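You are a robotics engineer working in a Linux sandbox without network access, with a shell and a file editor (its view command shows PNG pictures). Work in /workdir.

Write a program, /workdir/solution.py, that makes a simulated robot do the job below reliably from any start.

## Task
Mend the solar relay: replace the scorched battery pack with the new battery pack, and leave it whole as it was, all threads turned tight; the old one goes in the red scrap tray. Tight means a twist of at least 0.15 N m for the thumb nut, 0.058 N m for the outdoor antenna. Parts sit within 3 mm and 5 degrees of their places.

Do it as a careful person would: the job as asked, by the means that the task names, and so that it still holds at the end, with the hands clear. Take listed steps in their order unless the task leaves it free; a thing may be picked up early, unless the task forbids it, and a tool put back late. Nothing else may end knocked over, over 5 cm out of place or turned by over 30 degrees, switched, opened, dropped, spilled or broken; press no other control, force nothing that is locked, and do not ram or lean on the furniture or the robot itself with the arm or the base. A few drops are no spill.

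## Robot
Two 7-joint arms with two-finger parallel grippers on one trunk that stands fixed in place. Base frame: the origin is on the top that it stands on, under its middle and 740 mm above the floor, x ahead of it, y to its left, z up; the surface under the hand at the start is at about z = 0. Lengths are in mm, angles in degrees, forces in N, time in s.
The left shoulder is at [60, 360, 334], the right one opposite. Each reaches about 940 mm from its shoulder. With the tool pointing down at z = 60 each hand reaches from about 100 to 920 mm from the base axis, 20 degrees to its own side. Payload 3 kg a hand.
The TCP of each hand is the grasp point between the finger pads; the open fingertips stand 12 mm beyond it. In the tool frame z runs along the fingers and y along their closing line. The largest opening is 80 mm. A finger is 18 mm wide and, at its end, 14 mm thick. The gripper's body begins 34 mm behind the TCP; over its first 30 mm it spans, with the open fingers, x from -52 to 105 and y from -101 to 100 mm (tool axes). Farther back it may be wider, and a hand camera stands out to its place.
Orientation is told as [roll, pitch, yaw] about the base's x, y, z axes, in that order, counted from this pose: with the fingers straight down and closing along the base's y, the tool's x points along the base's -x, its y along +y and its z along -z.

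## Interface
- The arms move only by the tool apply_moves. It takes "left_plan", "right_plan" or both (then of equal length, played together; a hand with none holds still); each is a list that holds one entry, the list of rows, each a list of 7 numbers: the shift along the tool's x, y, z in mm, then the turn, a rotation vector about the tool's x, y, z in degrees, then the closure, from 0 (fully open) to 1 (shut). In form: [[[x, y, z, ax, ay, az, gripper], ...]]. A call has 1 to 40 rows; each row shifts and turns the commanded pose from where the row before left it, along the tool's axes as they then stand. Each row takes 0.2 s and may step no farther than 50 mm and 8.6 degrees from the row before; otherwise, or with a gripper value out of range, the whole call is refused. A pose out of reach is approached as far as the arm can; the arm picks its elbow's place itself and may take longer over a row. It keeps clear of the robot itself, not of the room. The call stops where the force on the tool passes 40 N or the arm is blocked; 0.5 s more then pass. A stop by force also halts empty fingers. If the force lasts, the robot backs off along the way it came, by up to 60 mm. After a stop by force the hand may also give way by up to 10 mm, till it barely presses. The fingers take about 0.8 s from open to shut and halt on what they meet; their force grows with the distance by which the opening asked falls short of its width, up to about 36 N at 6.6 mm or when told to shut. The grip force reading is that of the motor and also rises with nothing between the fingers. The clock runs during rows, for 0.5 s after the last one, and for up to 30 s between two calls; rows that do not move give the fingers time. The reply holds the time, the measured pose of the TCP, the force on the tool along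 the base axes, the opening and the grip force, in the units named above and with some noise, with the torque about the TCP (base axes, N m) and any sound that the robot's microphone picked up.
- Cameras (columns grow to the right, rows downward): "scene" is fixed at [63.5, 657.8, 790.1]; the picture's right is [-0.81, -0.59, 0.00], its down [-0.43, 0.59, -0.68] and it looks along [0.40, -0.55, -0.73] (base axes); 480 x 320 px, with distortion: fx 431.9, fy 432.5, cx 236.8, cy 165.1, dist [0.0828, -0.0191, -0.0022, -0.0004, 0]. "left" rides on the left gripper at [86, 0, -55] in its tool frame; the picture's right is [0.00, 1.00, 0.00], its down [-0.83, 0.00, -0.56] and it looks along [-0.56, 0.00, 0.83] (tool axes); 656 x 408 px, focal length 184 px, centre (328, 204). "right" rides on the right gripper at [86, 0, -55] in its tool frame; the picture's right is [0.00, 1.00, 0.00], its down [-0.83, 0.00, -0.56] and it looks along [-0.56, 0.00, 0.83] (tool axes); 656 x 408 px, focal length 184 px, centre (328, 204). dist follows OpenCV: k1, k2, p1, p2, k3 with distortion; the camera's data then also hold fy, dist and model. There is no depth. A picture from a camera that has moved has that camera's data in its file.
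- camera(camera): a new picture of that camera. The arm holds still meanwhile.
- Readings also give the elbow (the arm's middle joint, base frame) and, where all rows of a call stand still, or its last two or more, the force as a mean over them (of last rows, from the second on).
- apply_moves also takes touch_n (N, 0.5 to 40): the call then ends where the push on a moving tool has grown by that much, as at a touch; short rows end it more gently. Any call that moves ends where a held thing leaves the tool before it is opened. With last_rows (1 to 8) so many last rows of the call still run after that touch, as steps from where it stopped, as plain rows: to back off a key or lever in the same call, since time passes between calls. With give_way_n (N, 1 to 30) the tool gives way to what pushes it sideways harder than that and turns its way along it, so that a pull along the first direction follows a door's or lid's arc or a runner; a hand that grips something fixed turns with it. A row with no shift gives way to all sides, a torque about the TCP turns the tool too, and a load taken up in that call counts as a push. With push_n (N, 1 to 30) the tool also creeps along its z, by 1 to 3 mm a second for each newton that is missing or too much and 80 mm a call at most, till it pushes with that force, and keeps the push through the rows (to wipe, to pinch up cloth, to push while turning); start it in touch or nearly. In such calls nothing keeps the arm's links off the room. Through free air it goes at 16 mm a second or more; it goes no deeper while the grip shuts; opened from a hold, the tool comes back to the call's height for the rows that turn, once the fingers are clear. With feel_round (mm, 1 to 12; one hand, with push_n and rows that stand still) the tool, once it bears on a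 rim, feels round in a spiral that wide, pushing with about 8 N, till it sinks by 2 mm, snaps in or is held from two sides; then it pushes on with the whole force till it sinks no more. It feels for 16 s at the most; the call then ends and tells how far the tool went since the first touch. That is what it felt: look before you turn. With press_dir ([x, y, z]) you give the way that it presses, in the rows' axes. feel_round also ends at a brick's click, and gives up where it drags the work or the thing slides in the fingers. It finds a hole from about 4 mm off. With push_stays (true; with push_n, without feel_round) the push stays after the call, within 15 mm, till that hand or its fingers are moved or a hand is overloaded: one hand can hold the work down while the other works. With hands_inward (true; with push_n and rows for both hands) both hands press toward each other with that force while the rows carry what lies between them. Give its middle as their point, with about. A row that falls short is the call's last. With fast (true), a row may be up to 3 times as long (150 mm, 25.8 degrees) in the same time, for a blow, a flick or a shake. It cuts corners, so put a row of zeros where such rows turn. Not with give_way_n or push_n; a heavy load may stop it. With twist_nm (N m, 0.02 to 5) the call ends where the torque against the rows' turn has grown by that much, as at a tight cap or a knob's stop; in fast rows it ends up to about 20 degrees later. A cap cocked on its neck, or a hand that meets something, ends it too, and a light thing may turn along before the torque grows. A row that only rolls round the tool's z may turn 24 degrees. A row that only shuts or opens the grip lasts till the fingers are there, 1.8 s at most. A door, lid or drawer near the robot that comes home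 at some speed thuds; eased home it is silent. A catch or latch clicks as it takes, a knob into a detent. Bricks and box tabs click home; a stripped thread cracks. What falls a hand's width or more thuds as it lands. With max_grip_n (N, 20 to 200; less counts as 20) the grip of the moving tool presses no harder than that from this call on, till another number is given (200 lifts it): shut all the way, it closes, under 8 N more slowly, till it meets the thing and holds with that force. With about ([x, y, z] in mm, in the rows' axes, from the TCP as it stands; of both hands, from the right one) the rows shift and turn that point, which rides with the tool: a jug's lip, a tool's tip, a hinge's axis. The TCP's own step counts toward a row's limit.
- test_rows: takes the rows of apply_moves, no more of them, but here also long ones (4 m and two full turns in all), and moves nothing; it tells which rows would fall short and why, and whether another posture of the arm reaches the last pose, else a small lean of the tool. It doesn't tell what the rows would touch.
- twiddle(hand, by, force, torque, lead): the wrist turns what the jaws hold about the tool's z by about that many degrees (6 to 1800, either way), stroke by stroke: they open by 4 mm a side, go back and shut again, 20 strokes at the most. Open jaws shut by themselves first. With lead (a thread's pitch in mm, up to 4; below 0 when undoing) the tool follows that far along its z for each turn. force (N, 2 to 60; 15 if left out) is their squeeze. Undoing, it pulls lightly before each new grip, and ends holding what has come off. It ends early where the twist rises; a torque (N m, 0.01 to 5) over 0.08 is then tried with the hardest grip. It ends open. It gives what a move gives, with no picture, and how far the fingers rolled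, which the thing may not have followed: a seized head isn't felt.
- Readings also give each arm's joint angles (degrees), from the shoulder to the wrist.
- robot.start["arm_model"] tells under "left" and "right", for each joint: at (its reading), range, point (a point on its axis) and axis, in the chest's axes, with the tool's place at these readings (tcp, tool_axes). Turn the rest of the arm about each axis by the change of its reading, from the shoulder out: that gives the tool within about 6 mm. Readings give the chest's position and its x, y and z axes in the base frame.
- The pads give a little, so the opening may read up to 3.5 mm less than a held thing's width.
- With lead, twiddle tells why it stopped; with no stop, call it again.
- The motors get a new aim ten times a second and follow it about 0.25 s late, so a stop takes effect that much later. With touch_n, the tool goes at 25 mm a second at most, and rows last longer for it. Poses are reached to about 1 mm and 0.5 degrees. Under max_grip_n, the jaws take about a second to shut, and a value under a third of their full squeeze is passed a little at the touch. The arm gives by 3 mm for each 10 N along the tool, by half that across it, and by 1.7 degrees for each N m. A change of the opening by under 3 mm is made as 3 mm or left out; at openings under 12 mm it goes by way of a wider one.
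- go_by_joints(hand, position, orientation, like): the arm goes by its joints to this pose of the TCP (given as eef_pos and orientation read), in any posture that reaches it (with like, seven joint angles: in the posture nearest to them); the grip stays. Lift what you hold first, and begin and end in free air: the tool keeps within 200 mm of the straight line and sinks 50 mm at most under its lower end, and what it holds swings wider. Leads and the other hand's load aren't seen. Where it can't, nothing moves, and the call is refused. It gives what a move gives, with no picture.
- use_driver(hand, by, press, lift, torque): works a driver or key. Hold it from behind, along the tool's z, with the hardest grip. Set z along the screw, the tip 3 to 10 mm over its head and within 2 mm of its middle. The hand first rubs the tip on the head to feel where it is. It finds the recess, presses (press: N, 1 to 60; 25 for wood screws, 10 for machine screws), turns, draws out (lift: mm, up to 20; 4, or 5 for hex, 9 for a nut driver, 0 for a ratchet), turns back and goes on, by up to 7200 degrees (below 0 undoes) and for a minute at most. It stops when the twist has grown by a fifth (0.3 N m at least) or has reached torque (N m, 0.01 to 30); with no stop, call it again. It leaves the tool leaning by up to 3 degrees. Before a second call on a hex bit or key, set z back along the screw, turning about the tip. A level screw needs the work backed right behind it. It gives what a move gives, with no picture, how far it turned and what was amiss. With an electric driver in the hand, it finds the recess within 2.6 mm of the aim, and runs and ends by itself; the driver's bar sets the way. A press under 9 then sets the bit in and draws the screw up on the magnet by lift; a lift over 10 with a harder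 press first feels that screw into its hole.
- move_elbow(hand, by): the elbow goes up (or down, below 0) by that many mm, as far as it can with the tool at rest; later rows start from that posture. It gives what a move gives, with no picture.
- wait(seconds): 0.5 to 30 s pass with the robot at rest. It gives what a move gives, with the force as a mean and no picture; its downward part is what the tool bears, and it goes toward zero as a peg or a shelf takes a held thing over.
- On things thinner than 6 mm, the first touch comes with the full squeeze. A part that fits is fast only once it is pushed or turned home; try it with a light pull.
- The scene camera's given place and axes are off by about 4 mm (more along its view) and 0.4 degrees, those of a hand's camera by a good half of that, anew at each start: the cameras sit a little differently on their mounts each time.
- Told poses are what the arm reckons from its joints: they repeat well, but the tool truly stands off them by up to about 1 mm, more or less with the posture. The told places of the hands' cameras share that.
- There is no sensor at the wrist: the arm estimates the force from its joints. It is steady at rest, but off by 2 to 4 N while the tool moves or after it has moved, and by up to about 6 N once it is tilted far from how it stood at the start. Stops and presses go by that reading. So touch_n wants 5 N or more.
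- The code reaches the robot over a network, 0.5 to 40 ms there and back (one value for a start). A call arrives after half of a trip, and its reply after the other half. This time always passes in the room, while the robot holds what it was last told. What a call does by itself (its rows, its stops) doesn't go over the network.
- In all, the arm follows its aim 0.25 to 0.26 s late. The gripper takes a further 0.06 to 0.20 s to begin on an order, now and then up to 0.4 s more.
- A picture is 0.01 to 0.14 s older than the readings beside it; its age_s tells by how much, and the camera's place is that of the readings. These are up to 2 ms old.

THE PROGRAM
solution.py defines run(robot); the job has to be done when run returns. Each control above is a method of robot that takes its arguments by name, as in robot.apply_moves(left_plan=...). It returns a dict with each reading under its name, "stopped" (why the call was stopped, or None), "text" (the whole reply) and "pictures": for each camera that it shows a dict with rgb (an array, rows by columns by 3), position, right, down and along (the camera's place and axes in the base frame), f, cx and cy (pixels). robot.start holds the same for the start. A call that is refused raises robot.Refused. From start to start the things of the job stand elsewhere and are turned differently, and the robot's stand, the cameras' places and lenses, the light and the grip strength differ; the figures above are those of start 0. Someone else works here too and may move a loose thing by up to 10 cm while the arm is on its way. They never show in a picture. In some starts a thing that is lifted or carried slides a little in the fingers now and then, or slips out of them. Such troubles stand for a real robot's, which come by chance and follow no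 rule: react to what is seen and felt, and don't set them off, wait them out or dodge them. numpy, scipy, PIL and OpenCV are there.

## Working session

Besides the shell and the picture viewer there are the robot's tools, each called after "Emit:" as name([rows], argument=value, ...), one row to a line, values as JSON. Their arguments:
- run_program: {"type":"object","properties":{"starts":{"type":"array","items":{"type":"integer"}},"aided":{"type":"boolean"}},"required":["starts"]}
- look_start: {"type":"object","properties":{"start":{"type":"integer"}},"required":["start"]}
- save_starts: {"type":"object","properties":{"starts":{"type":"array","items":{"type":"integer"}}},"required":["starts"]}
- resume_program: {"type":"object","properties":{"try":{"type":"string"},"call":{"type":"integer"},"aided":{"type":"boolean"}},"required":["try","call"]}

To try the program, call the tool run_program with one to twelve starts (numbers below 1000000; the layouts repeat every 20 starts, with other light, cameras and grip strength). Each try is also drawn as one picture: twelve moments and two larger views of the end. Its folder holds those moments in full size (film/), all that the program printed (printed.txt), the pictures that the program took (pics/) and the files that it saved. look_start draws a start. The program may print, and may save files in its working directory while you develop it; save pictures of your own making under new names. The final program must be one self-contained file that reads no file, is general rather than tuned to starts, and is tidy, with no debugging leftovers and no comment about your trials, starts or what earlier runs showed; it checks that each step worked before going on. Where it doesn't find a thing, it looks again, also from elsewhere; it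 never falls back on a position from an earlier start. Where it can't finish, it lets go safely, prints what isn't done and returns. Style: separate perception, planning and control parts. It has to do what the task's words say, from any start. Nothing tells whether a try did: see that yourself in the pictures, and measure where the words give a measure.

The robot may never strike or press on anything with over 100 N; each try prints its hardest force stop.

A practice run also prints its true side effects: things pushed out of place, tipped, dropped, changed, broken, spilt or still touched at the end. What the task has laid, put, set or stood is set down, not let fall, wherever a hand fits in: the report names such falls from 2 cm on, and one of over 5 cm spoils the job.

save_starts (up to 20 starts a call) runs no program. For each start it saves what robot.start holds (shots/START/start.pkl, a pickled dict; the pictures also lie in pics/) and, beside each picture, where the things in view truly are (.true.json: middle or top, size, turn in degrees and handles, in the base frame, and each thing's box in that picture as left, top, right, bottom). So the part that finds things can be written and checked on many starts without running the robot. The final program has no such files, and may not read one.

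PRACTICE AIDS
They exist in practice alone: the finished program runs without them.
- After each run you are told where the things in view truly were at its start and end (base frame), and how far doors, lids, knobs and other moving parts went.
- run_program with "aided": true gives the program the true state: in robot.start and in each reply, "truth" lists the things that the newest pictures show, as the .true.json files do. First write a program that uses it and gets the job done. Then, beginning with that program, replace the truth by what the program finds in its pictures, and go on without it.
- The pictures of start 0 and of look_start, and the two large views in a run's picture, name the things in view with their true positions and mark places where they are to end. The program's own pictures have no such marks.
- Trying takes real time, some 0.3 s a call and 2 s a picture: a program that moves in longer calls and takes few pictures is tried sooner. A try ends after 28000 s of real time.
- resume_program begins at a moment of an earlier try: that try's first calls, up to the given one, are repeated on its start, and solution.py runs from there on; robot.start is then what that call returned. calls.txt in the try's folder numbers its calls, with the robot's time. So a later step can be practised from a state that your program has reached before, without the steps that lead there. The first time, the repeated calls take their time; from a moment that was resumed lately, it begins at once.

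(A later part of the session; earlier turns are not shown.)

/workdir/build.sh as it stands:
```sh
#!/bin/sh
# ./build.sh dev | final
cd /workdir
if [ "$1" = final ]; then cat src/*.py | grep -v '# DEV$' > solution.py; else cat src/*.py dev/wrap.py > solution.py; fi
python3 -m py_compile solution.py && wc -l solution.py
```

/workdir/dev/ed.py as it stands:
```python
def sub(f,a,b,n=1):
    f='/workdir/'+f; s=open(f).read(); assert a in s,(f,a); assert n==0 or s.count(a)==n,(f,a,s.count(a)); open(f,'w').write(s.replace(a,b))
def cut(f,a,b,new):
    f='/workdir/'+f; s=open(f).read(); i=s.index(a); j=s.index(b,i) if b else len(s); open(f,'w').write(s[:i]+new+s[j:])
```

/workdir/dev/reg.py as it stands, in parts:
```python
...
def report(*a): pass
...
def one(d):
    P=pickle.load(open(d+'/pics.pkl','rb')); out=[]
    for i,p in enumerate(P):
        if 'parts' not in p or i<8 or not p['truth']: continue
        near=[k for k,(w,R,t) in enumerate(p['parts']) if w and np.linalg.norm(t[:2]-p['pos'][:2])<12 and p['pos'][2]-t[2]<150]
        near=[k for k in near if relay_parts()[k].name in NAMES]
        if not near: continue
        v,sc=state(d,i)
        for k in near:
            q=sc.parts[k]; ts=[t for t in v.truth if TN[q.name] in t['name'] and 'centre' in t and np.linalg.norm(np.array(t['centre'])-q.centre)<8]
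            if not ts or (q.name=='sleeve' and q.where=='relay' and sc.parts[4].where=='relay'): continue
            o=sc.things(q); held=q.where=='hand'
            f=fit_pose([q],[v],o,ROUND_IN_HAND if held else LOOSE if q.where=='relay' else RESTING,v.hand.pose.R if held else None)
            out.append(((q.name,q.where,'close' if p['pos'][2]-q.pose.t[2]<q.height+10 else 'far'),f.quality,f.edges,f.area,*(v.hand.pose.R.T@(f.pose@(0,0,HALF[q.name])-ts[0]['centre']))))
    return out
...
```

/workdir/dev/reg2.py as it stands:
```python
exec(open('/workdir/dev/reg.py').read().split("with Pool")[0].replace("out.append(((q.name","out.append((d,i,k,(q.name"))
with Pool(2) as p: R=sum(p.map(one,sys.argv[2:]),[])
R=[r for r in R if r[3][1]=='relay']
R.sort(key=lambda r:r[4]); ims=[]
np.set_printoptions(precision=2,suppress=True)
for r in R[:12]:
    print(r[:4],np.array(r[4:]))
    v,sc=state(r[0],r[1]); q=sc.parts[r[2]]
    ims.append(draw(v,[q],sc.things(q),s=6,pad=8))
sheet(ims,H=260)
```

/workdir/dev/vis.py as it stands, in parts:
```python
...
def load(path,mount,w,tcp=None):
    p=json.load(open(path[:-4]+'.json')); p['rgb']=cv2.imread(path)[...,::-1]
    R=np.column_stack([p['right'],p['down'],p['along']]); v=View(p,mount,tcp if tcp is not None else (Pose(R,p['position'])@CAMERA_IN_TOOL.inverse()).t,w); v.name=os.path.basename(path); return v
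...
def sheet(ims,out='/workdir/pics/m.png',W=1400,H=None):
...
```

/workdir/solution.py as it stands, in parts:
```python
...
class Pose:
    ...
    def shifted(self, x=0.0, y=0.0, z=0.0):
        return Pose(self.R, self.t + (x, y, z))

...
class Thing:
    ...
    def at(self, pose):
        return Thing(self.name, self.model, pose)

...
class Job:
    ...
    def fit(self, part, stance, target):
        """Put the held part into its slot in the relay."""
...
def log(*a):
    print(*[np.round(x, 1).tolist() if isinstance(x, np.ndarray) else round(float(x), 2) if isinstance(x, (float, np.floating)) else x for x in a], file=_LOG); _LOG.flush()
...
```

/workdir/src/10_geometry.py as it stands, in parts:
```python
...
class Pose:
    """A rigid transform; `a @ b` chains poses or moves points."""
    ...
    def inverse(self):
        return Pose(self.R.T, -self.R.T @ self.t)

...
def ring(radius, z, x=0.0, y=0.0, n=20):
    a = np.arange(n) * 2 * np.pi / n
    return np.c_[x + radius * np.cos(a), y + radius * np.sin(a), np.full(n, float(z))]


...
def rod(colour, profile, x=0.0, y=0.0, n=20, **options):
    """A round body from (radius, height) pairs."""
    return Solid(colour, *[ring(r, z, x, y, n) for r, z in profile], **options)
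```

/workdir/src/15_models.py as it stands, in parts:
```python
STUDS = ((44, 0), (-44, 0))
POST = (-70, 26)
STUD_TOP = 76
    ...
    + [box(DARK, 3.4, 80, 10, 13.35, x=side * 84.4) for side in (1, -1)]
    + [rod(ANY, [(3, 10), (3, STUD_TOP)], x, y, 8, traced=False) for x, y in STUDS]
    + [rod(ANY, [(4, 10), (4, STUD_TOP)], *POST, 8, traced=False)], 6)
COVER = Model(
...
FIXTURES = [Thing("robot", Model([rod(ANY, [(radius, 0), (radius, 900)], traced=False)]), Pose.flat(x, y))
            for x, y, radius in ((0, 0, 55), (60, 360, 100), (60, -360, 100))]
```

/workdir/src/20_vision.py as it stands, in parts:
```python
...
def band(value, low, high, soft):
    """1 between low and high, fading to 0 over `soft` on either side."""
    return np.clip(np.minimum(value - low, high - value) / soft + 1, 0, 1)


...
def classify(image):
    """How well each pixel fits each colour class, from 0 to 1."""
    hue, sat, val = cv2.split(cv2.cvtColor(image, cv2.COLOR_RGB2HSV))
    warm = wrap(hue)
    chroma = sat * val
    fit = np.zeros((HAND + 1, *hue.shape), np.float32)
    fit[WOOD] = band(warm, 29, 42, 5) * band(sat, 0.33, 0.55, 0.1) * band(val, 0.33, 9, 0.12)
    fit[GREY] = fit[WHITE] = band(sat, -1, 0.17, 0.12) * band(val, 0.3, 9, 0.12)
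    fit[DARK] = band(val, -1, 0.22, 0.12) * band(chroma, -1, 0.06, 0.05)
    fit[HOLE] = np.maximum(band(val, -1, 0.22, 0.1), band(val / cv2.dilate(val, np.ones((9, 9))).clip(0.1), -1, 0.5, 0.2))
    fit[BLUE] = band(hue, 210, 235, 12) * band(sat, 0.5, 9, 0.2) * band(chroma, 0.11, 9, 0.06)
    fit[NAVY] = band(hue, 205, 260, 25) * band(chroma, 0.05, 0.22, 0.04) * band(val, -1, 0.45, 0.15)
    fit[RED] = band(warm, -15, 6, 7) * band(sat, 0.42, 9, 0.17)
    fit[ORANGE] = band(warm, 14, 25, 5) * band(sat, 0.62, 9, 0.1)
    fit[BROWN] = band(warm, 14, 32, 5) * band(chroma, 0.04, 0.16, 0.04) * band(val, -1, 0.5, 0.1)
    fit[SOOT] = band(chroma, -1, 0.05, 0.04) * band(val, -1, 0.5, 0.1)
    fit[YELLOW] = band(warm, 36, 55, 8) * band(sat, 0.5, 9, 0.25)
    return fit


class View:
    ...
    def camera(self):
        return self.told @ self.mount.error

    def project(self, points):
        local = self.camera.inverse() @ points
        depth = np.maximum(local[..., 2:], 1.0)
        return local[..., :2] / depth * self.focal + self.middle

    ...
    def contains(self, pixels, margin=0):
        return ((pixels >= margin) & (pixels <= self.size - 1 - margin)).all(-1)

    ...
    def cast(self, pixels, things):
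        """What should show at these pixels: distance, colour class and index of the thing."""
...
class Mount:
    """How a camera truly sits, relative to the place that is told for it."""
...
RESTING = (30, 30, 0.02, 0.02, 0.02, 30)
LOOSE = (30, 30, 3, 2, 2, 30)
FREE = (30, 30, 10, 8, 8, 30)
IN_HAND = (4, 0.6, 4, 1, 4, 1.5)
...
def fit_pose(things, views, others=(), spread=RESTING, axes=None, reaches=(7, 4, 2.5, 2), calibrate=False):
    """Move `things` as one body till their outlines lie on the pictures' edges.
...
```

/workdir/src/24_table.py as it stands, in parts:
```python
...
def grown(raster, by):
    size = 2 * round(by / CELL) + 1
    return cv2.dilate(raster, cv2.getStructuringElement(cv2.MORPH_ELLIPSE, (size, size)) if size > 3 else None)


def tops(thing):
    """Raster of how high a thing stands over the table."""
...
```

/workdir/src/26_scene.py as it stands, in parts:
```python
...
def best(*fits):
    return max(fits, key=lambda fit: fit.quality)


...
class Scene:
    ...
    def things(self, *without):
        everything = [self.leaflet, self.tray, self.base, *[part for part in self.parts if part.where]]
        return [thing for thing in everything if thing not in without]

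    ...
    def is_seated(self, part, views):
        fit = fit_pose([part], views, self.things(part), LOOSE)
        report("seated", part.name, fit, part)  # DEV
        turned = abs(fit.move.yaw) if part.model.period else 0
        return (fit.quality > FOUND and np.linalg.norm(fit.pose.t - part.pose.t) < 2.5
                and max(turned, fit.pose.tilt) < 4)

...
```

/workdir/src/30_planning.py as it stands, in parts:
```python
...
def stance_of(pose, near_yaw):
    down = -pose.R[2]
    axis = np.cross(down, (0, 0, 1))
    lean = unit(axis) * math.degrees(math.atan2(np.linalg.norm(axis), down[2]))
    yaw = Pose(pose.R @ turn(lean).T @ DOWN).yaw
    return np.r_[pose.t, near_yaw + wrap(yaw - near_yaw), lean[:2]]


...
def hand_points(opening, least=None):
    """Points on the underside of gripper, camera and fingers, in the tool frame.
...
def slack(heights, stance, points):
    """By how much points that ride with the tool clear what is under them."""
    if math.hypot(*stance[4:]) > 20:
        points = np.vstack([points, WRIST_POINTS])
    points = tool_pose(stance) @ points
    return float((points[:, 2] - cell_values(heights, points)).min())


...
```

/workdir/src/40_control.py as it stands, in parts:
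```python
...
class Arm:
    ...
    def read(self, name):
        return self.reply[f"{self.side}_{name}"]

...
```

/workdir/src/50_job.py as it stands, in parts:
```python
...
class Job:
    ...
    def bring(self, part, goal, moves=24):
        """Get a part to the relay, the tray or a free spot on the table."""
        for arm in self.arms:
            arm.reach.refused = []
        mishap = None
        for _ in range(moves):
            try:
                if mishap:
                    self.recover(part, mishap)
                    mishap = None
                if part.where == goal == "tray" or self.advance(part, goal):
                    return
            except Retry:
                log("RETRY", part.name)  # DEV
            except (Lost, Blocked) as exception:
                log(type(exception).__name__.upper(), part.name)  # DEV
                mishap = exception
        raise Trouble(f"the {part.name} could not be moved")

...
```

View /workdir/pics/m.png

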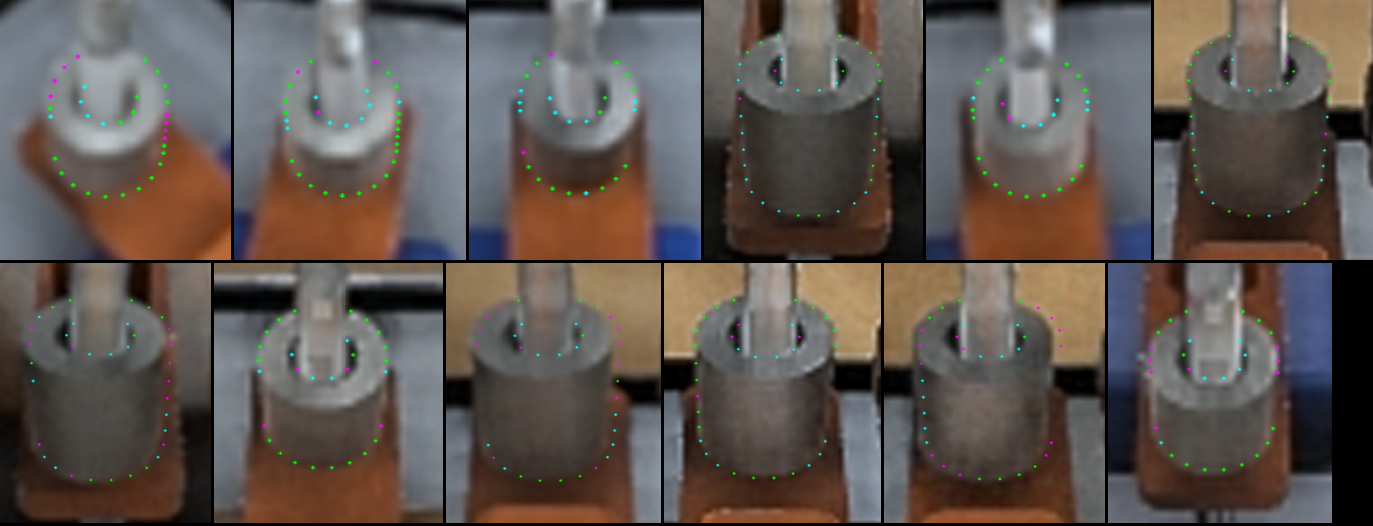

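```bash
cd /workdir; cat > /tmp/e.py <<'EOF'
exec(open('/workdir/dev/ed.py').read())
sub('src/15_models.py','''    + [rod(ANY, [(3, 10), (3, STUD_TOP)], x, y, 8, traced=False) for x, y in STUDS]
    + [rod(ANY, [(4, 10), (4, STUD_TOP)], *POST, 8, traced=False)], 6)''','''    + [rod(ANY, [(4.6, 10), (4.6, STUD_TOP)], x, y, 10, traced=False) for x, y in (*STUDS, POST)], 6)''')
EOF
python3 /tmp/e.py; python3 dev/reg2.py sleeve runs/035_*; python3 dev/reg.py "sleeve,thumb nut,antenna" runs/035_*; grep -h "seated sleeve" runs/035_*/log.txt | cut -c1-120
```

```text
('runs/035_start207', 74, 5, ('sleeve', 'relay', 'far')) [ 0.    0.    0.   -6.87  0.1  20.8 ]
('runs/035_start231', 72, 5, ('sleeve', 'relay', 'far')) [ 0.11  0.28  0.39  3.27 -0.38  1.69]
('runs/035_start230', 39, 6, ('sleeve', 'relay', 'close')) [ 0.24  0.41  0.59  0.23  0.33 -0.15]
('runs/035_start232', 63, 6, ('sleeve', 'relay', 'far')) [ 0.25  0.54  0.46  3.57 -0.08  0.97]
('runs/035_start222', 71, 5, ('sleeve', 'relay', 'far')) [ 0.28  0.44  0.63  0.81 -0.78 -1.41]
('runs/035_start230', 35, 5, ('sleeve', 'relay', 'close')) [ 0.34  0.63  0.54  0.05  0.44 -0.22]
('runs/035_start237', 39, 6, ('sleeve', 'relay', 'close')) [ 0.42  0.64  0.66  0.78  0.31 -0.99]
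('runs/035_start230', 34, 5, ('sleeve', 'relay', 'far')) [ 0.43  0.62  0.68  0.1   0.17 -0.66]
('runs/035_start230', 68, 5, ('sleeve', 'relay', 'far')) [ 0.5   0.67  0.75  1.39 -0.37 -1.31]
('runs/035_start209', 43, 5, ('sleeve', 'relay', 'close')) [ 0.5   0.68  0.74  0.32 -0.21 -0.13]
('runs/035_start209', 42, 5, ('sleeve', 'relay', 'far')) [ 0.52  0.7   0.75  1.46  0.07 -1.51]
('runs/035_start237', 34, 5, ('sleeve', 'relay', 'far')) [ 0.53  0.74  0.71  0.81  0.16 -1.21]
('antenna', 'hand', 'close') 25 q,e,a med [0.94 1.   0.96] min [0.84 0.86 0.91] err [ 0.08 -0.02 -0.  ] sd [0.64 0.41 0.63]
('antenna', 'relay', 'close') 24 q,e,a med [0.95 1.   0.97] min [0.87 0.9  0.92] err [ 0.13 -0.08  0.2 ] sd [0.91 0.42 0.69]
('antenna', 'relay', 'far') 24 q,e,a med [0.91 1.   0.91] min [0.85 0.93 0.9 ] err [-0.29 -0.03  0.71] sd [1.07 0.44 1.25]
('antenna', 'table', 'close') 13 q,e,a med [0.94 1.   0.94] min [0.86 0.94 0.86] err [ 0.14 -0.02  0.  ] sd [0.35 0.48 0.  ]
('antenna', 'table', 'far') 26 q,e,a med [0.91 1.   0.91] min [0.83 0.93 0.83] err [0.09 0.02 0.  ] sd [0.38 0.42 0.  ]
('sleeve', 'hand', 'close') 59 q,e,a med [0.73 0.86 0.86] min [0.51 0.61 0.75] err [ 0.15  0.02 -0.02] sd [0.46 0.37 0.4 ]
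('sleeve', 'relay', 'close') 24 q,e,a med [0.73 0.85 0.85] min [0.24 0.41 0.54] err [ 0.66  0.16 -0.48] sd [0.61 0.46 0.35]
('sleeve', 'relay', 'far') 87 q,e,a med [0.66 0.79 0.83] min [0. 0. 0.] err [ 1.2   0.11 -1.62] sd [1.12 0.46 2.67]
('sleeve', 'table', 'close') 27 q,e,a med [0.72 0.83 0.86] min [0.37 0.48 0.7 ] err [-0.03 -0.08 -0.  ] sd [0.41 0.39 0.  ]
('sleeve', 'table', 'far') 55 q,e,a med [0.83 0.91 0.91] min [0.03 0.1  0.28] err [ 0.09 -0.18 -0.  ] sd [0.8  1.44 0.01]
('thumb nut', 'hand', 'close') 48 q,e,a med [0.87 1.   0.9 ] min [0.59 0.73 0.69] err [-0.15  0.06  0.03] sd [0.48 0.43 0.37]
('thumb nut', 'relay', 'close') 48 q,e,a med [0.88 0.92 0.96] min [0.66 0.77 0.81] err [-0.74  0.01  0.53] sd [0.59 0.45 0.3 ]
('thumb nut', 'relay', 'far') 48 q,e,a med [0.89 0.97 0.91] min [0.7  0.84 0.82] err [-0.5   0.03  0.56] sd [0.5  0.36 0.36]
('thumb nut', 'table', 'close') 25 q,e,a med [0.69 0.82 0.82] min [0.32 0.63 0.48] err [-0.04 -0.02 -0.  ] sd [0.47 0.43 0.  ]
('thumb nut', 'table', 'far') 49 q,e,a med [0.79 0.91 0.87] min [0.58 0.72 0.77] err [ 0.   -0.04 -0.  ] sd [0.37 0.4  0.  ]
   seated sleeve q 0.59 e 0.63 n 19 moved [-1.1, -0.7, 2.0] -1.0 tilt 0.6 ERR [-1.6, -0.9, 2.0] - tilt 0
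   seated sleeve q 0.78 e 0.81 n 36 moved [-1.1, -0.8, 1.8] -10.6 tilt 0.8 ERR [-1.2, -1.0, 1.8] - tilt 0
   seated sleeve q 0.66 e 0.71 n 28 moved [0.3, 1.4, 2.0] 24.0 tilt 0.9 ERR [-0.1, 2.0, 2.0] - tilt 0
   seated sleeve q 0.56 e 0.64 n 22 moved [0.6, 1.4, 2.7] -0.1 tilt 0.4 ERR [0.6, 2.7, 2.7] - tilt 0
   seated sleeve q 0.61 e 0.66 n 77 moved [-0.1, -0.4, -0.9] 13.2 tilt 1.3 ERR [0.0, 0.7, -0.9] - tilt 0
   seated sleeve q 0.73 e 0.78 n 36 moved [1.0, 0.6, 1.5] -4.8 tilt 1.5 ERR [0.2, 1.1, 1.5] - tilt 0
   seated sleeve q 0.65 e 0.75 n 28 moved [0.4, 0.0, 1.1] 0.9 tilt 3.1 ERR [-0.1, 0.2, 1.1] - tilt 0
   seated sleeve q 0.58 e 0.64 n 28 moved [-1.1, -0.6, 1.8] -0.6 tilt 0.2 ERR [-1.6, -0.3, 1.8] - tilt 0
   seated sleeve q 0.78 e 0.81 n 36 moved [-1.4, -1.4, 2.3] -8.2 tilt 0.9 ERR [-1.9, -0.5, 2.3] - tilt 0
   seated sleeve q 0.53 e 0.6 n 83 moved [-0.5, -0.2, -0.6] -47.9 tilt 1.5 ERR [-0.7, 1.0, -0.6] - tilt 0
   seated sleeve q 0.56 e 0.62 n 21 moved [0.3, -1.4, 2.6] -0.1 tilt 0.6 ERR [0.6, -1.9, 2.6] - tilt 0
   seated sleeve q 0.68 e 0.72 n 74 moved [-0.3, 0.3, -0.5] 3.7 tilt 1.0 ERR [0.1, -0.3, -0.5] - tilt 0
   seated sleeve q 0.73 e 0.78 n 36 moved [0.8, -1.4, 2.0] 6.3 tilt 0.8 ERR [0.3, -1.9, 2.0] - tilt 0
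   seated sleeve q 0.63 e 0.68 n 66 moved [0.2, 0.4, -0.3] -13.2 tilt 1.9 ERR [-0.1, -0.2, -0.4] - tilt 0
   seated sleeve q 0.59 e 0.65 n 20 moved [0.4, -0.5, 1.0] 0.2 tilt 0.9 ERR [-0.5, -0.2, 1.0] - tilt 0
   seated sleeve q 0.72 e 0.8 n 35 moved [0.1, -0.9, 1.2] 14.0 tilt 0.6 ERR [0.1, -1.0, 1.2] - tilt 0
   seated sleeve q 0.58 e 0.66 n 29 moved [1.5, -0.1, 2.1] 14.5 tilt 0.5 ERR [1.8, 0.2, 2.1] - tilt 0
   seated sleeve q 0.66 e 0.69 n 74 moved [-0.4, -0.1, -0.4] 0.6 tilt 1.6 ERR [0.1, 0.1, -0.4] - tilt 0
   seated sleeve q 0.53 e 0.65 n 20 moved [2.2, 0.2, 2.5] 0.9 tilt 0.5 ERR [2.0, 0.6, 2.5] - tilt 0
   seated sleeve q 0.6 e 0.67 n 72 moved [0.4, 0.1, -0.3] -14.7 tilt 1.9 ERR [0.4, 0.6, -0.3] - tilt 0
   seated sleeve q 0.58 e 0.64 n 22 moved [-0.2, -1.9, 2.8] -0.1 tilt 0.7 ERR [-0.6, -2.2, 2.8] - tilt 0
   seated sleeve q 0.66 e 0.71 n 85 moved [-0.2, 0.2, -0.1] 9.1 tilt 2.1 ERR [-0.0, -0.1, -0.1] - tilt 0
   seated sleeve q 0.76 e 0.78 n 36 moved [0.0, -2.3, 2.8] -6.4 tilt 0.8 ERR [-0.7, -1.7, 2.8] - tilt 0
   seated sleeve q 0.62 e 0.68 n 69 moved [0.3, 0.2, -0.2] 14.3 tilt 1.4 ERR [-0.5, 0.1, -0.2] - tilt 0
   seated sleeve q 0.6 e 0.65 n 20 moved [-0.9, -1.8, 3.2] 0.1 tilt 0.4 ERR [-1.1, -2.0, 3.2] - tilt 0
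   seated sleeve q 0.66 e 0.7 n 67 moved [0.2, 0.4, -0.8] -14.6 tilt 2.5 ERR [-0.3, -0.2, -0.8] - tilt 0
   seated sleeve q 0.7 e 0.73 n 26 moved [-1.5, -1.8, 3.3] -0.5 tilt 0.7 ERR [-0.5, -2.8, 3.3] - tilt 0
   seated sleeve q 0.61 e 0.66 n 67 moved [-0.5, 0.4, -0.6] 2.1 tilt 2.6 ERR [0.7, -0.3, -0.6] - tilt 0
   seated sleeve q 0.65 e 0.7 n 27 moved [-0.3, -0.4, 1.4] 6.6 tilt 2.1 ERR [-0.7, -0.4, 1.4] - tilt 0
   seated sleeve q 0.72 e 0.78 n 36 moved [-1.0, -1.0, 1.9] -2.1 tilt 0.4 ERR [-0.9, -0.9, 1.9] - tilt 0
   seated sleeve q 0.63 e 0.73 n 37 moved [1.4, 0.9, 1.7] 25.6 tilt 0.3 ERR [1.2, -0.3, 1.7] - tilt 0
   seated sleeve q 0.49 e 0.59 n 22 moved [1.7, 0.2, 2.9] -0.1 tilt 0.2 ERR [1.5, -0.5, 2.9] - tilt 0
   seated sleeve q 0.63 e 0.69 n 71 moved [-0.3, -0.2, -0.2] -26.7 tilt 2.1 ERR [0.0, -0.4, -0.2] - tilt 0
   seated sleeve q 0.6 e 0.64 n 22 moved [-1.1, -1.2, 2.6] 0.3 tilt 0.5 ERR [-1.3, -1.3, 2.6] - tilt 0
   seated sleeve q 0.65 e 0.69 n 70 moved [0.7, 0.3, -0.4] -23.9 tilt 0.8 ERR [0.4, -0.1, -0.4] - tilt 0
   seated sleeve q 0.65 e 0.69 n 36 moved [-1.0, -1.4, 2.0] 29.4 tilt 1.1 ERR [-1.0, -1.0, 2.0] - tilt 0
   seated sleeve q 0.58 e 0.62 n 76 moved [0.5, -0.1, -0.5] -7.6 tilt 1.8 ERR [0.3, 0.6, -0.5] - tilt 0
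```

```bash
cd /workdir; cat > /tmp/e.py <<'EOF'
exec(open('/workdir/dev/ed.py').read())
sub('src/20_vision.py','''    fit[HOLE] = np.maximum(band(val, -1, 0.22, 0.1), band(val / cv2.dilate(val, np.ones((9, 9))).clip(0.1), -1, 0.5, 0.2))
''','''    shade = val / cv2.dilate(val, np.ones((9, 9))).clip(0.1)
    fit[HOLE] = np.maximum(band(val, -1, 0.22, 0.1), band(shade, -1, 0.5, 0.2))
''')
sub('src/20_vision.py','''LOOSE = (30, 30, 3, 2, 2, 30)
''','''SEATED = (1.5, 1.5, 1, 1.5, 1.5, 5)
LOOSE = (30, 30, 3, 2, 2, 30)
''')
sub('src/26_scene.py','''        fit = fit_pose([part], views, self.things(part), LOOSE)
        report("seated"''','''        fit = fit_pose([part], views, self.things(part), SEATED, reaches=(4, 3, 2, 2))
        report("seated"''')
sub('dev/reg.py',"LOOSE if q.where=='relay' else RESTING,v.hand.pose.R if held else None)","SEATED if q.where=='relay' else RESTING,v.hand.pose.R if held else None,(4,3,2,2) if q.where=='relay' else (7,4,2.5,2))")
EOF
python3 /tmp/e.py; python3 dev/reg2.py sleeve runs/035_* | head -5; python3 dev/reg.py "sleeve,thumb nut,antenna,board,clamp,cover,new pack" runs/035_* | grep relay; ./build.sh final; grep -n "log(\|report(\|snapshot(" solution.py; awk 'length>120' solution.py
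```

```text
('runs/035_start230', 39, 6, ('sleeve', 'relay', 'close')) [ 0.2   0.33  0.6   0.44  0.22 -0.23]
('runs/035_start230', 35, 5, ('sleeve', 'relay', 'close')) [ 0.33  0.61  0.54  0.15  0.43 -0.25]
('runs/035_start222', 71, 5, ('sleeve', 'relay', 'far')) [ 0.35  0.57  0.61  0.34 -1.1   0.08]
('runs/035_start237', 39, 6, ('sleeve', 'relay', 'close')) [ 0.45  0.65  0.68  0.13  0.27 -0.48]
('runs/035_start230', 34, 5, ('sleeve', 'relay', 'far')) [ 0.46  0.67  0.68  0.01  0.22 -0.53]
('antenna', 'relay', 'close') 24 q,e,a med [0.95 1.   0.97] min [0.83 0.85 0.92] err [-0.15 -0.09  0.22] sd [0.74 0.41 0.4 ]
('antenna', 'relay', 'far') 24 q,e,a med [0.9  1.   0.91] min [0.84 0.93 0.88] err [-0.15 -0.04  0.51] sd [0.56 0.42 0.44]
('board', 'relay', 'close') 12 q,e,a med [0.84 0.9  0.93] min [0.7  0.84 0.84] err [ 0.19  0.14 -0.21] sd [0.38 0.47 0.18]
('board', 'relay', 'far') 26 q,e,a med [0.88 0.95 0.91] min [0. 0. 0.] err [0.16 0.17 0.01] sd [0.33 0.42 0.16]
('clamp', 'relay', 'close') 12 q,e,a med [0.7  0.78 0.89] min [0.53 0.68 0.78] err [ 0.56  0.21 -0.1 ] sd [0.38 0.34 0.2 ]
('clamp', 'relay', 'far') 78 q,e,a med [0.44 0.83 0.56] min [0. 0. 0.] err [-0.18  0.21  0.57] sd [0.61 0.57 0.3 ]
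('cover', 'relay', 'close') 12 q,e,a med [0.89 0.93 0.97] min [0.82 0.88 0.87] err [-0.52  0.05 -0.63] sd [0.31 0.37 0.21]
('cover', 'relay', 'far') 24 q,e,a med [0.91 0.94 0.97] min [0.84 0.92 0.91] err [-0.41 -0.03 -0.61] sd [0.45 0.4  0.17]
('new pack', 'relay', 'far') 86 q,e,a med [0.33 0.55 0.59] min [0. 0. 0.] err [-0.38 -0.12  0.39] sd [0.52 0.43 0.53]
('sleeve', 'relay', 'close') 24 q,e,a med [0.67 0.8  0.86] min [0.2  0.33 0.54] err [ 0.59  0.16 -0.43] sd [0.58 0.46 0.32]
('sleeve', 'relay', 'far') 87 q,e,a med [0.71 0.8  0.89] min [0.35 0.57 0.61] err [ 0.56  0.1  -0.72] sd [0.45 0.47 0.38]
('thumb nut', 'relay', 'close') 48 q,e,a med [0.89 0.94 0.95] min [0.67 0.73 0.81] err [-0.48  0.02  0.37] sd [0.49 0.44 0.23]
('thumb nut', 'relay', 'far') 48 q,e,a med [0.89 0.97 0.92] min [0.69 0.83 0.83] err [-0.37  0.04  0.45] sd [0.46 0.36 0.3 ]
            slid = best(*[fit_pose([part.at(part.pose.shifted(z=-z))], [view], others, spread, axes) for z in (4, 8, 13)])Sorry: IndentationError: expected an indented block after 'except' statement on line 1860 (solution.py, line 1861)
```

```bash
cd /workdir; cat > /tmp/e.py <<'EOF'
exec(open('/workdir/dev/ed.py').read())
sub('src/50_job.py','''                log("RETRY", part.name)  # DEV
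''','''                log("RETRY", part.name)  # DEV
                continue
''')
sub('src/26_scene.py','''            slid = best(*[fit_pose([part.at(part.pose.shifted(z=-z))], [view], others, spread, axes) for z in (4, 8, 13)])
''','''            lower = [part.at(part.pose.shifted(z=-z)) for z in (4, 8, 13)]
            slid = best(*[fit_pose([guess], [view], others, spread, axes) for guess in lower])
''')
EOF
python3 /tmp/e.py; ./build.sh final; grep -n "log(\|report(\|snapshot(" solution.py; awk 'length>120' solution.py; python3 -m pyflakes solution.py
```

```text
1934 solution.py
python3.13: No module named pyflakes
```

Emit:
run_program(starts=[301,302,303,304])

```text
start 301: the program ran to its end; ended at 894 s after 556 calls; force stops 0; side effects: none; picture: runs/038_start301/film.png
truly, at the start (base frame, mm): relay base middle [227.0, 111.0, 38.0], turned -117.0 degrees; solar cover middle [227.0, 111.0, 47.0], turned -117.0 degrees; new battery pack middle [385.0, 22.0, 10.0], turned -90.0 degrees; thumb nut middle [247.0, 150.0, 75.0], turned -117.0 degrees; thumb nut middle [207.0, 71.0, 75.0], turned -117.0 degrees; outdoor antenna middle [282.0, 161.0, 115.0], turned -117.0 degrees; red scrap tray top [351.0, -181.0, 4.0], turned -125.0 degrees; leaflet middle [623.0, 146.0, 133.0], turned -81.0 degrees; red scrap tray middle [351.0, -181.0, 12.0], turned -125.0 degrees
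truly, at the end (base frame, mm): relay base middle [223.0, 111.0, 38.0], turned -113.0 degrees; solar cover middle [222.0, 112.0, 47.0], turned -113.0 degrees; new battery pack middle [223.0, 111.0, 20.0], turned -113.0 degrees; thumb nut middle [240.0, 152.0, 75.0], turned -145.0 degrees; thumb nut middle [205.0, 71.0, 75.0], turned -175.0 degrees; outdoor antenna middle [274.0, 165.0, 115.0], turned 103.0 degrees; scorched battery pack middle [352.0, -180.0, 14.0], turned -125.0 degrees; red scrap tray top [350.0, -181.0, 4.0], turned -125.0 degrees; brown postal box lid flap middle [303.0, -870.0, 2.0], turned to 0.0 degrees (shut 90.0, open 0.0)
truly, parts that move: brown postal box lid flap turns from 90 (shut) to 0 (open) degrees: 0 at the start, 0 to 0 on the way, 0 at the end
The relay is mended.

start 302: the program ran to its end; ended at 937 s after 585 calls; force stops 0; side effects: none; picture: runs/038_start302/film.png
truly, at the start (base frame, mm): relay base middle [278.0, 56.0, 38.0], turned -132.0 degrees; solar cover middle [278.0, 56.0, 47.0], turned -132.0 degrees; new battery pack middle [282.0, 228.0, 10.0], turned 177.0 degrees; thumb nut middle [308.0, 89.0, 75.0], turned -132.0 degrees; thumb nut middle [249.0, 24.0, 75.0], turned -132.0 degrees; outdoor antenna middle [345.0, 91.0, 115.0], turned -132.0 degrees; red scrap tray top [293.0, -167.0, 4.0], turned 145.0 degrees; leaflet middle [567.0, -147.0, 133.0], turned -77.0 degrees; red scrap tray middle [293.0, -167.0, 12.0], turned 145.0 degrees
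truly, at the end (base frame, mm): relay base middle [275.0, 56.0, 38.0], turned -132.0 degrees; solar cover middle [275.0, 57.0, 47.0], turned -132.0 degrees; thumb nut middle [304.0, 89.0, 75.0], turned 152.0 degrees; thumb nut middle [245.0, 24.0, 75.0], turned 146.0 degrees; outdoor antenna middle [341.0, 91.0, 115.0], turned 92.0 degrees; scorched battery pack middle [294.0, -168.0, 14.0], turned -35.0 degrees; red scrap tray top [293.0, -167.0, 4.0], turned 145.0 degrees
The relay is mended.

start 303: the program ran to its end; ended at 918 s after 601 calls; force stops 0; side effects: none; picture: runs/038_start303/film.png
truly, at the start (base frame, mm): relay base middle [186.0, 128.0, 38.0], turned -72.0 degrees; solar cover middle [186.0, 128.0, 47.0], turned -72.0 degrees; new battery pack middle [329.0, 118.0, 10.0], turned -13.0 degrees; thumb nut middle [173.0, 170.0, 75.0], turned -72.0 degrees; thumb nut middle [199.0, 86.0, 75.0], turned -72.0 degrees; outdoor antenna middle [189.0, 202.0, 115.0], turned -72.0 degrees; red scrap tray top [320.0, -94.0, 4.0], turned -58.0 degrees; leaflet middle [576.0, 55.0, 133.0], turned -91.0 degrees; red scrap tray middle [320.0, -94.0, 12.0], turned -58.0 degrees
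truly, at the end (base frame, mm): relay base middle [184.0, 131.0, 38.0], turned -73.0 degrees; solar cover middle [185.0, 131.0, 47.0], turned -73.0 degrees; new battery pack middle [184.0, 131.0, 20.0], turned -74.0 degrees; outdoor antenna middle [189.0, 205.0, 115.0], turned 161.0 degrees; scorched battery pack middle [320.0, -92.0, 14.0], turned -58.0 degrees; red scrap tray top [320.0, -94.0, 4.0], turned -58.0 degrees
The relay is mended.

start 304: the program ran to its end; ended at 909 s after 614 calls; force stops 0; side effects: none; picture: runs/038_start304/film.png
truly, at the start (base frame, mm): relay base middle [176.0, 68.0, 38.0], turned -122.0 degrees; solar cover middle [176.0, 68.0, 47.0], turned -122.0 degrees; new battery pack middle [321.0, 172.0, 10.0], turned -113.0 degrees; thumb nut middle [200.0, 105.0, 75.0], turned -122.0 degrees; thumb nut middle [153.0, 31.0, 75.0], turned -122.0 degrees; outdoor antenna middle [235.0, 114.0, 115.0], turned -122.0 degrees; red scrap tray top [511.0, -96.0, 4.0], turned -84.0 degrees; leaflet middle [620.0, 232.0, 133.0], turned -90.0 degrees; red scrap tray middle [511.0, -96.0, 12.0], turned -84.0 degrees
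truly, at the end (base frame, mm): relay base middle [179.0, 68.0, 38.0], turned -121.0 degrees; solar cover middle [179.0, 68.0, 47.0], turned -121.0 degrees; thumb nut middle [202.0, 106.0, 75.0], turned 142.0 degrees; thumb nut middle [157.0, 30.0, 75.0], turned 114.0 degrees; outdoor antenna middle [284.0, -12.0, 48.0], turned 58.0 degrees; scorched battery pack middle [511.0, -96.0, 14.0], turned -84.0 degrees; red scrap tray top [511.0, -96.0, 4.0], turned -84.0 degrees; red scrap tray middle [511.0, -96.0, 12.0], turned -84.0 degrees
Not done: the antenna could not be moved; the antenna is not in the relay
```

View /workdir/runs/038_start304/film.png

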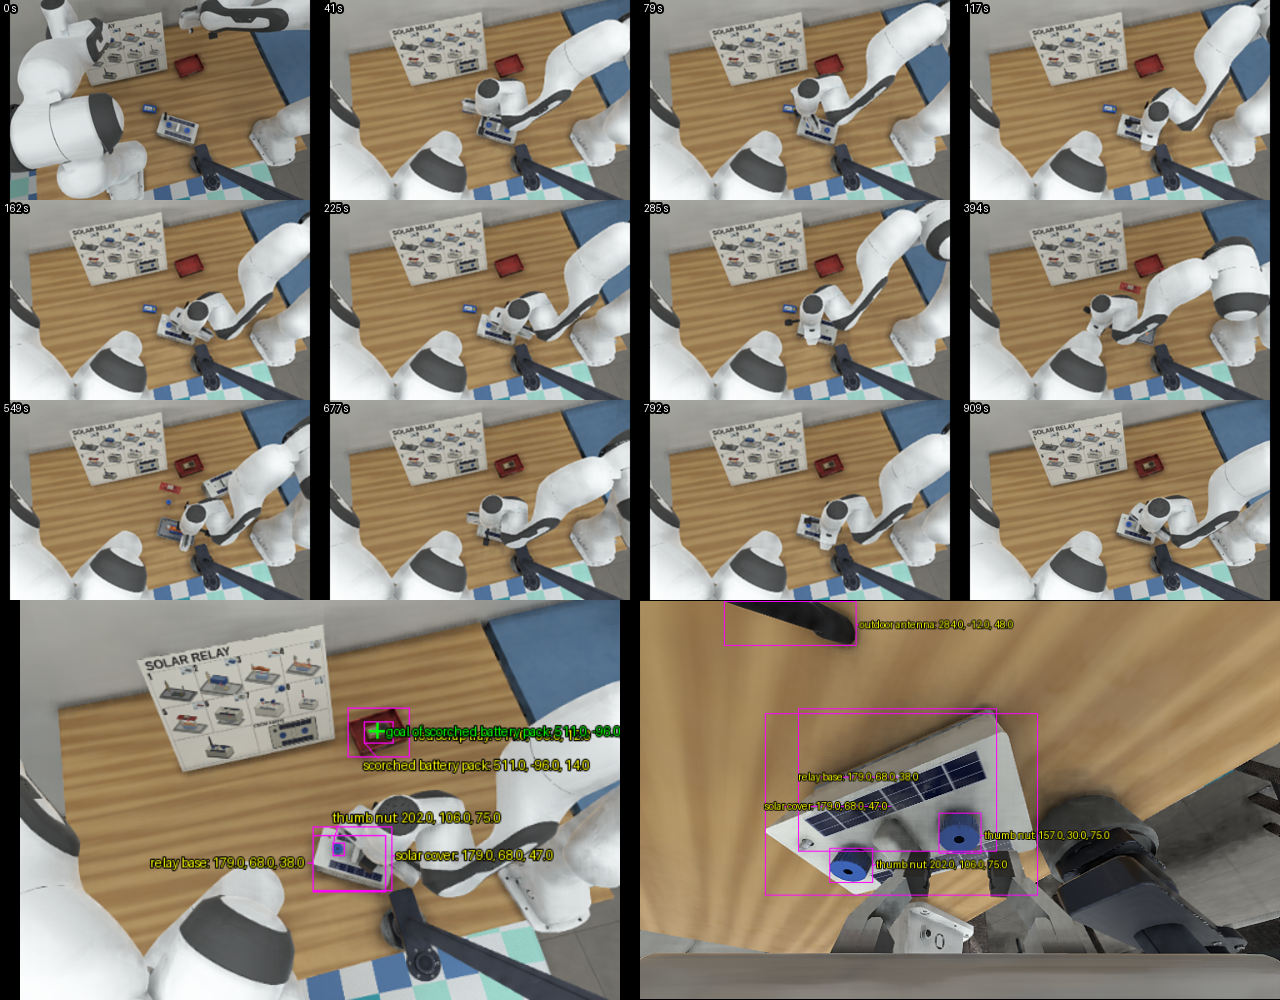

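```bash
cd /workdir; ls runs/038_start304 runs/038_start303/film; tail -110 runs/038_start304/calls.txt | cut -c1-150 | awk 'NR<75'
```

```text
runs/038_start303/film:
00_0s.png
01_37s.png
02_70s.png
03_103s.png
04_153s.png
05_215s.png
06_300s.png
07_413s.png
08_571s.png
09_667s.png
10_784s.png
11_918s.png

runs/038_start304:
calls.txt
film
film.png
pics
printed.txt
solution.py
505 730.9 s camera
506 731.9 s apply_moves
507 732.6 s apply_moves
508 745.3 s twiddle
509 746.4 s apply_moves
510 748.1 s apply_moves
511 749.6 s apply_moves
512 750.3 s apply_moves
513 751.6 s apply_moves
514 751.7 s camera
515 751.9 s test_rows
516 755.4 s apply_moves
517 755.4 s camera
518 756.4 s apply_moves
519 758.7 s apply_moves
520 758.7 s camera
521 759.7 s apply_moves
522 759.8 s test_rows
523 762.3 s apply_moves
524 762.3 s camera
525 763.4 s apply_moves
526 765.4 s apply_moves
527 767.9 s apply_moves
528 768.8 s apply_moves
529 769.5 s apply_moves
530 769.6 s camera
531 770.6 s apply_moves
532 771.3 s apply_moves
533 773.2 s apply_moves
534 774.5 s apply_moves
535 776.1 s apply_moves
536 777.3 s apply_moves
537 779.0 s apply_moves
538 780.2 s apply_moves
539 781.7 s apply_moves
540 783.4 s apply_moves
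541 784.9 s apply_moves
542 786.1 s apply_moves
543 787.6 s apply_moves
544 789.3 s apply_moves
545 790.8 s apply_moves
546 792.0 s apply_moves
547 793.6 s apply_moves
548 795.2 s apply_moves
549 796.8 s apply_moves
550 798.0 s apply_moves
551 799.5 s apply_moves
552 801.2 s apply_moves
553 802.7 s apply_moves
554 803.9 s apply_moves
555 805.5 s apply_moves
556 807.1 s apply_moves
557 808.6 s apply_moves
558 809.9 s apply_moves
559 811.5 s apply_moves
560 813.1 s apply_moves
561 814.7 s apply_moves
562 815.9 s apply_moves
563 817.4 s apply_moves
564 819.1 s apply_moves
565 820.6 s apply_moves
566 821.8 s apply_moves
567 823.5 s apply_moves
568 825.1 s apply_moves
569 826.6 s apply_moves
570 827.9 s apply_moves
571 829.4 s apply_moves
572 831.0 s apply_moves
573 832.6 s apply_moves
574 833.8 s apply_moves
575 835.3 s apply_moves
576 837.0 s apply_moves
577 838.5 s apply_moves
578 839.7 s apply_moves
```

```bash
cd /workdir; tail -36 runs/038_start304/calls.txt | cut -c1-150 | tr '\n' ';'; ls runs/038_start304/pics | grep png | tail -8
```

```text
579 841.3 s apply_moves;580 843.0 s apply_moves;581 844.5 s apply_moves;582 845.8 s apply_moves;583 847.7 s apply_moves;584 849.3 s apply_moves;585 850.9 s apply_moves;586 852.1 s apply_moves;587 853.6 s apply_moves;588 854.8 s apply_moves;589 856.4 s apply_moves;590 857.1 s apply_moves;591 858.6 s apply_moves;592 860.3 s apply_moves;593 861.8 s apply_moves;594 863.0 s apply_moves;595 864.5 s apply_moves;596 866.2 s apply_moves;597 867.7 s apply_moves;598 869.0 s apply_moves;599 870.6 s apply_moves;600 871.9 s apply_moves;601 873.4 s apply_moves;602 874.6 s apply_moves;603 875.6 s apply_moves;604 876.6 s apply_moves;605 876.6 s camera;606 877.6 s apply_moves;607 878.4 s apply_moves;608 903.0 s twiddle;609 904.1 s apply_moves;610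 905.8 s apply_moves;611 906.8 s apply_moves;612 907.5 s apply_moves;613 908.8 s apply_moves;614 908.8 s camera;556_right.png
566_right.png
569_right.png
572_right.png
576_right.png
582_right.png
659_right.png
669_right.png
```

```bash
cd /workdir; cat > /tmp/p.py <<'EOF'
exec(open('/workdir/dev/vis.py').read())
d='runs/038_start304'
fs=sorted(glob.glob(d+'/pics/*_right.png'),key=lambda f:int(os.path.basename(f).split('_')[0]))
v=load(fs[-1],Mount(),32); print(stance_of(v.hand.pose,0))
hm=grown(tops(FIXTURES[0]),4); print('slack',slack(hm,stance_of(v.hand.pose,0),hand_points(32,0)))
sel=[]
for f in fs:
    v=load(f,Mount(),32); p=v.project(np.array([[0,0,40.],[0,0,140.]]))
    if v.contains(p,30).all() and (v.cast(p,[])[1]!=HAND).all() and (v.camera.inverse()@np.array([0,0,140.]))[2]>0: sel.append((np.linalg.norm(v.camera.t-(0,0,100)),f))
sel.sort(); print(len(sel)); ims=[]
for _,f in sel[:12:3]:
    v=load(f,Mount(),32); im=cv2.resize((np.clip(v.image,0,1)*255).astype(np.uint8),None,fx=1,fy=1)
    for z in (0,50,100,150,200):
        for r,c in ((55,(0,255,0)),(35,(255,0,255))):
            P=ring(r,z,n=40); ok=(v.camera.inverse()@P)[:,2]>20
            for q in v.project(P)[ok]: cv2.circle(im,tuple(q.astype(int)),1,c,-1)
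    ims.append(np.ascontiguousarray(im[::-1,::-1]))
sheet(ims)
EOF
python3 /tmp/p.py
```

```text
[156.4  30.8 108.5 126.8   0.1  -0.2]
slack -743.60911268364
3
```

View /workdir/pics/m.png

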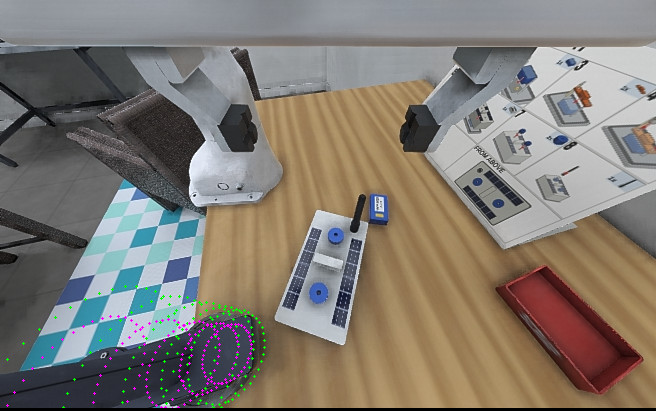

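```bash
cd /workdir; cat > /tmp/p.py <<'EOF'
exec(open('/workdir/dev/vis.py').read())
fs=glob.glob('runs/038_start30[34]/pics/*_right.png')+glob.glob('runs/035_*/pics/*_left.png')
sel=[]
for f in fs:
    p=json.load(open(f[:-4]+'.json')); R=np.column_stack([p['right'],p['down'],p['along']]); c=Pose(R,p['position'])
    l=c.inverse()@np.array([[0,0,20.],[0,0,130.]])
    if (l[:,2]>15).all() and (abs(l[:,0]/l[:,2])<1.6).all() and (l[:,1]/l[:,2]<0.5).all() and (l[:,1]/l[:,2]>-1.05).all(): sel.append((np.linalg.norm(c.t-(0,0,100)),f,c.t))
sel.sort(key=lambda s:s[0]); print(len(sel)); ims=[]; got=[]
for _,f,t in sel:
    if any(np.linalg.norm(t-g)<110 for g in got) or len(got)==4: continue
    got.append(t); print(f,t)
    v=load(f,Mount(),32); im=cv2.resize((np.clip(v.image,0,1)*255).astype(np.uint8),None,fx=1,fy=1)
    for z in (0,60,120,180):
        for r,c in ((55,(0,255,0)),(35,(255,0,255))):
            P=ring(r,z,n=40); ok=(v.camera.inverse()@P)[:,2]>10
            for q in v.project(P)[ok]: cv2.circle(im,tuple(q.astype(int)),1,c,-1)
    ims.append(np.ascontiguousarray(im[::-1,::-1]))
sheet(ims)
EOF
python3 /tmp/p.py
```

```text
14
runs/035_start207/pics/323_left.png [223.  -51.2 254.8]
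runs/038_start304/pics/024_right.png [153.2 -13.5 354. ]
runs/038_start304/pics/017_right.png [197.9 150.9 354.6]
runs/035_start209/pics/028_left.png [291.2 -98.6 354. ]
```

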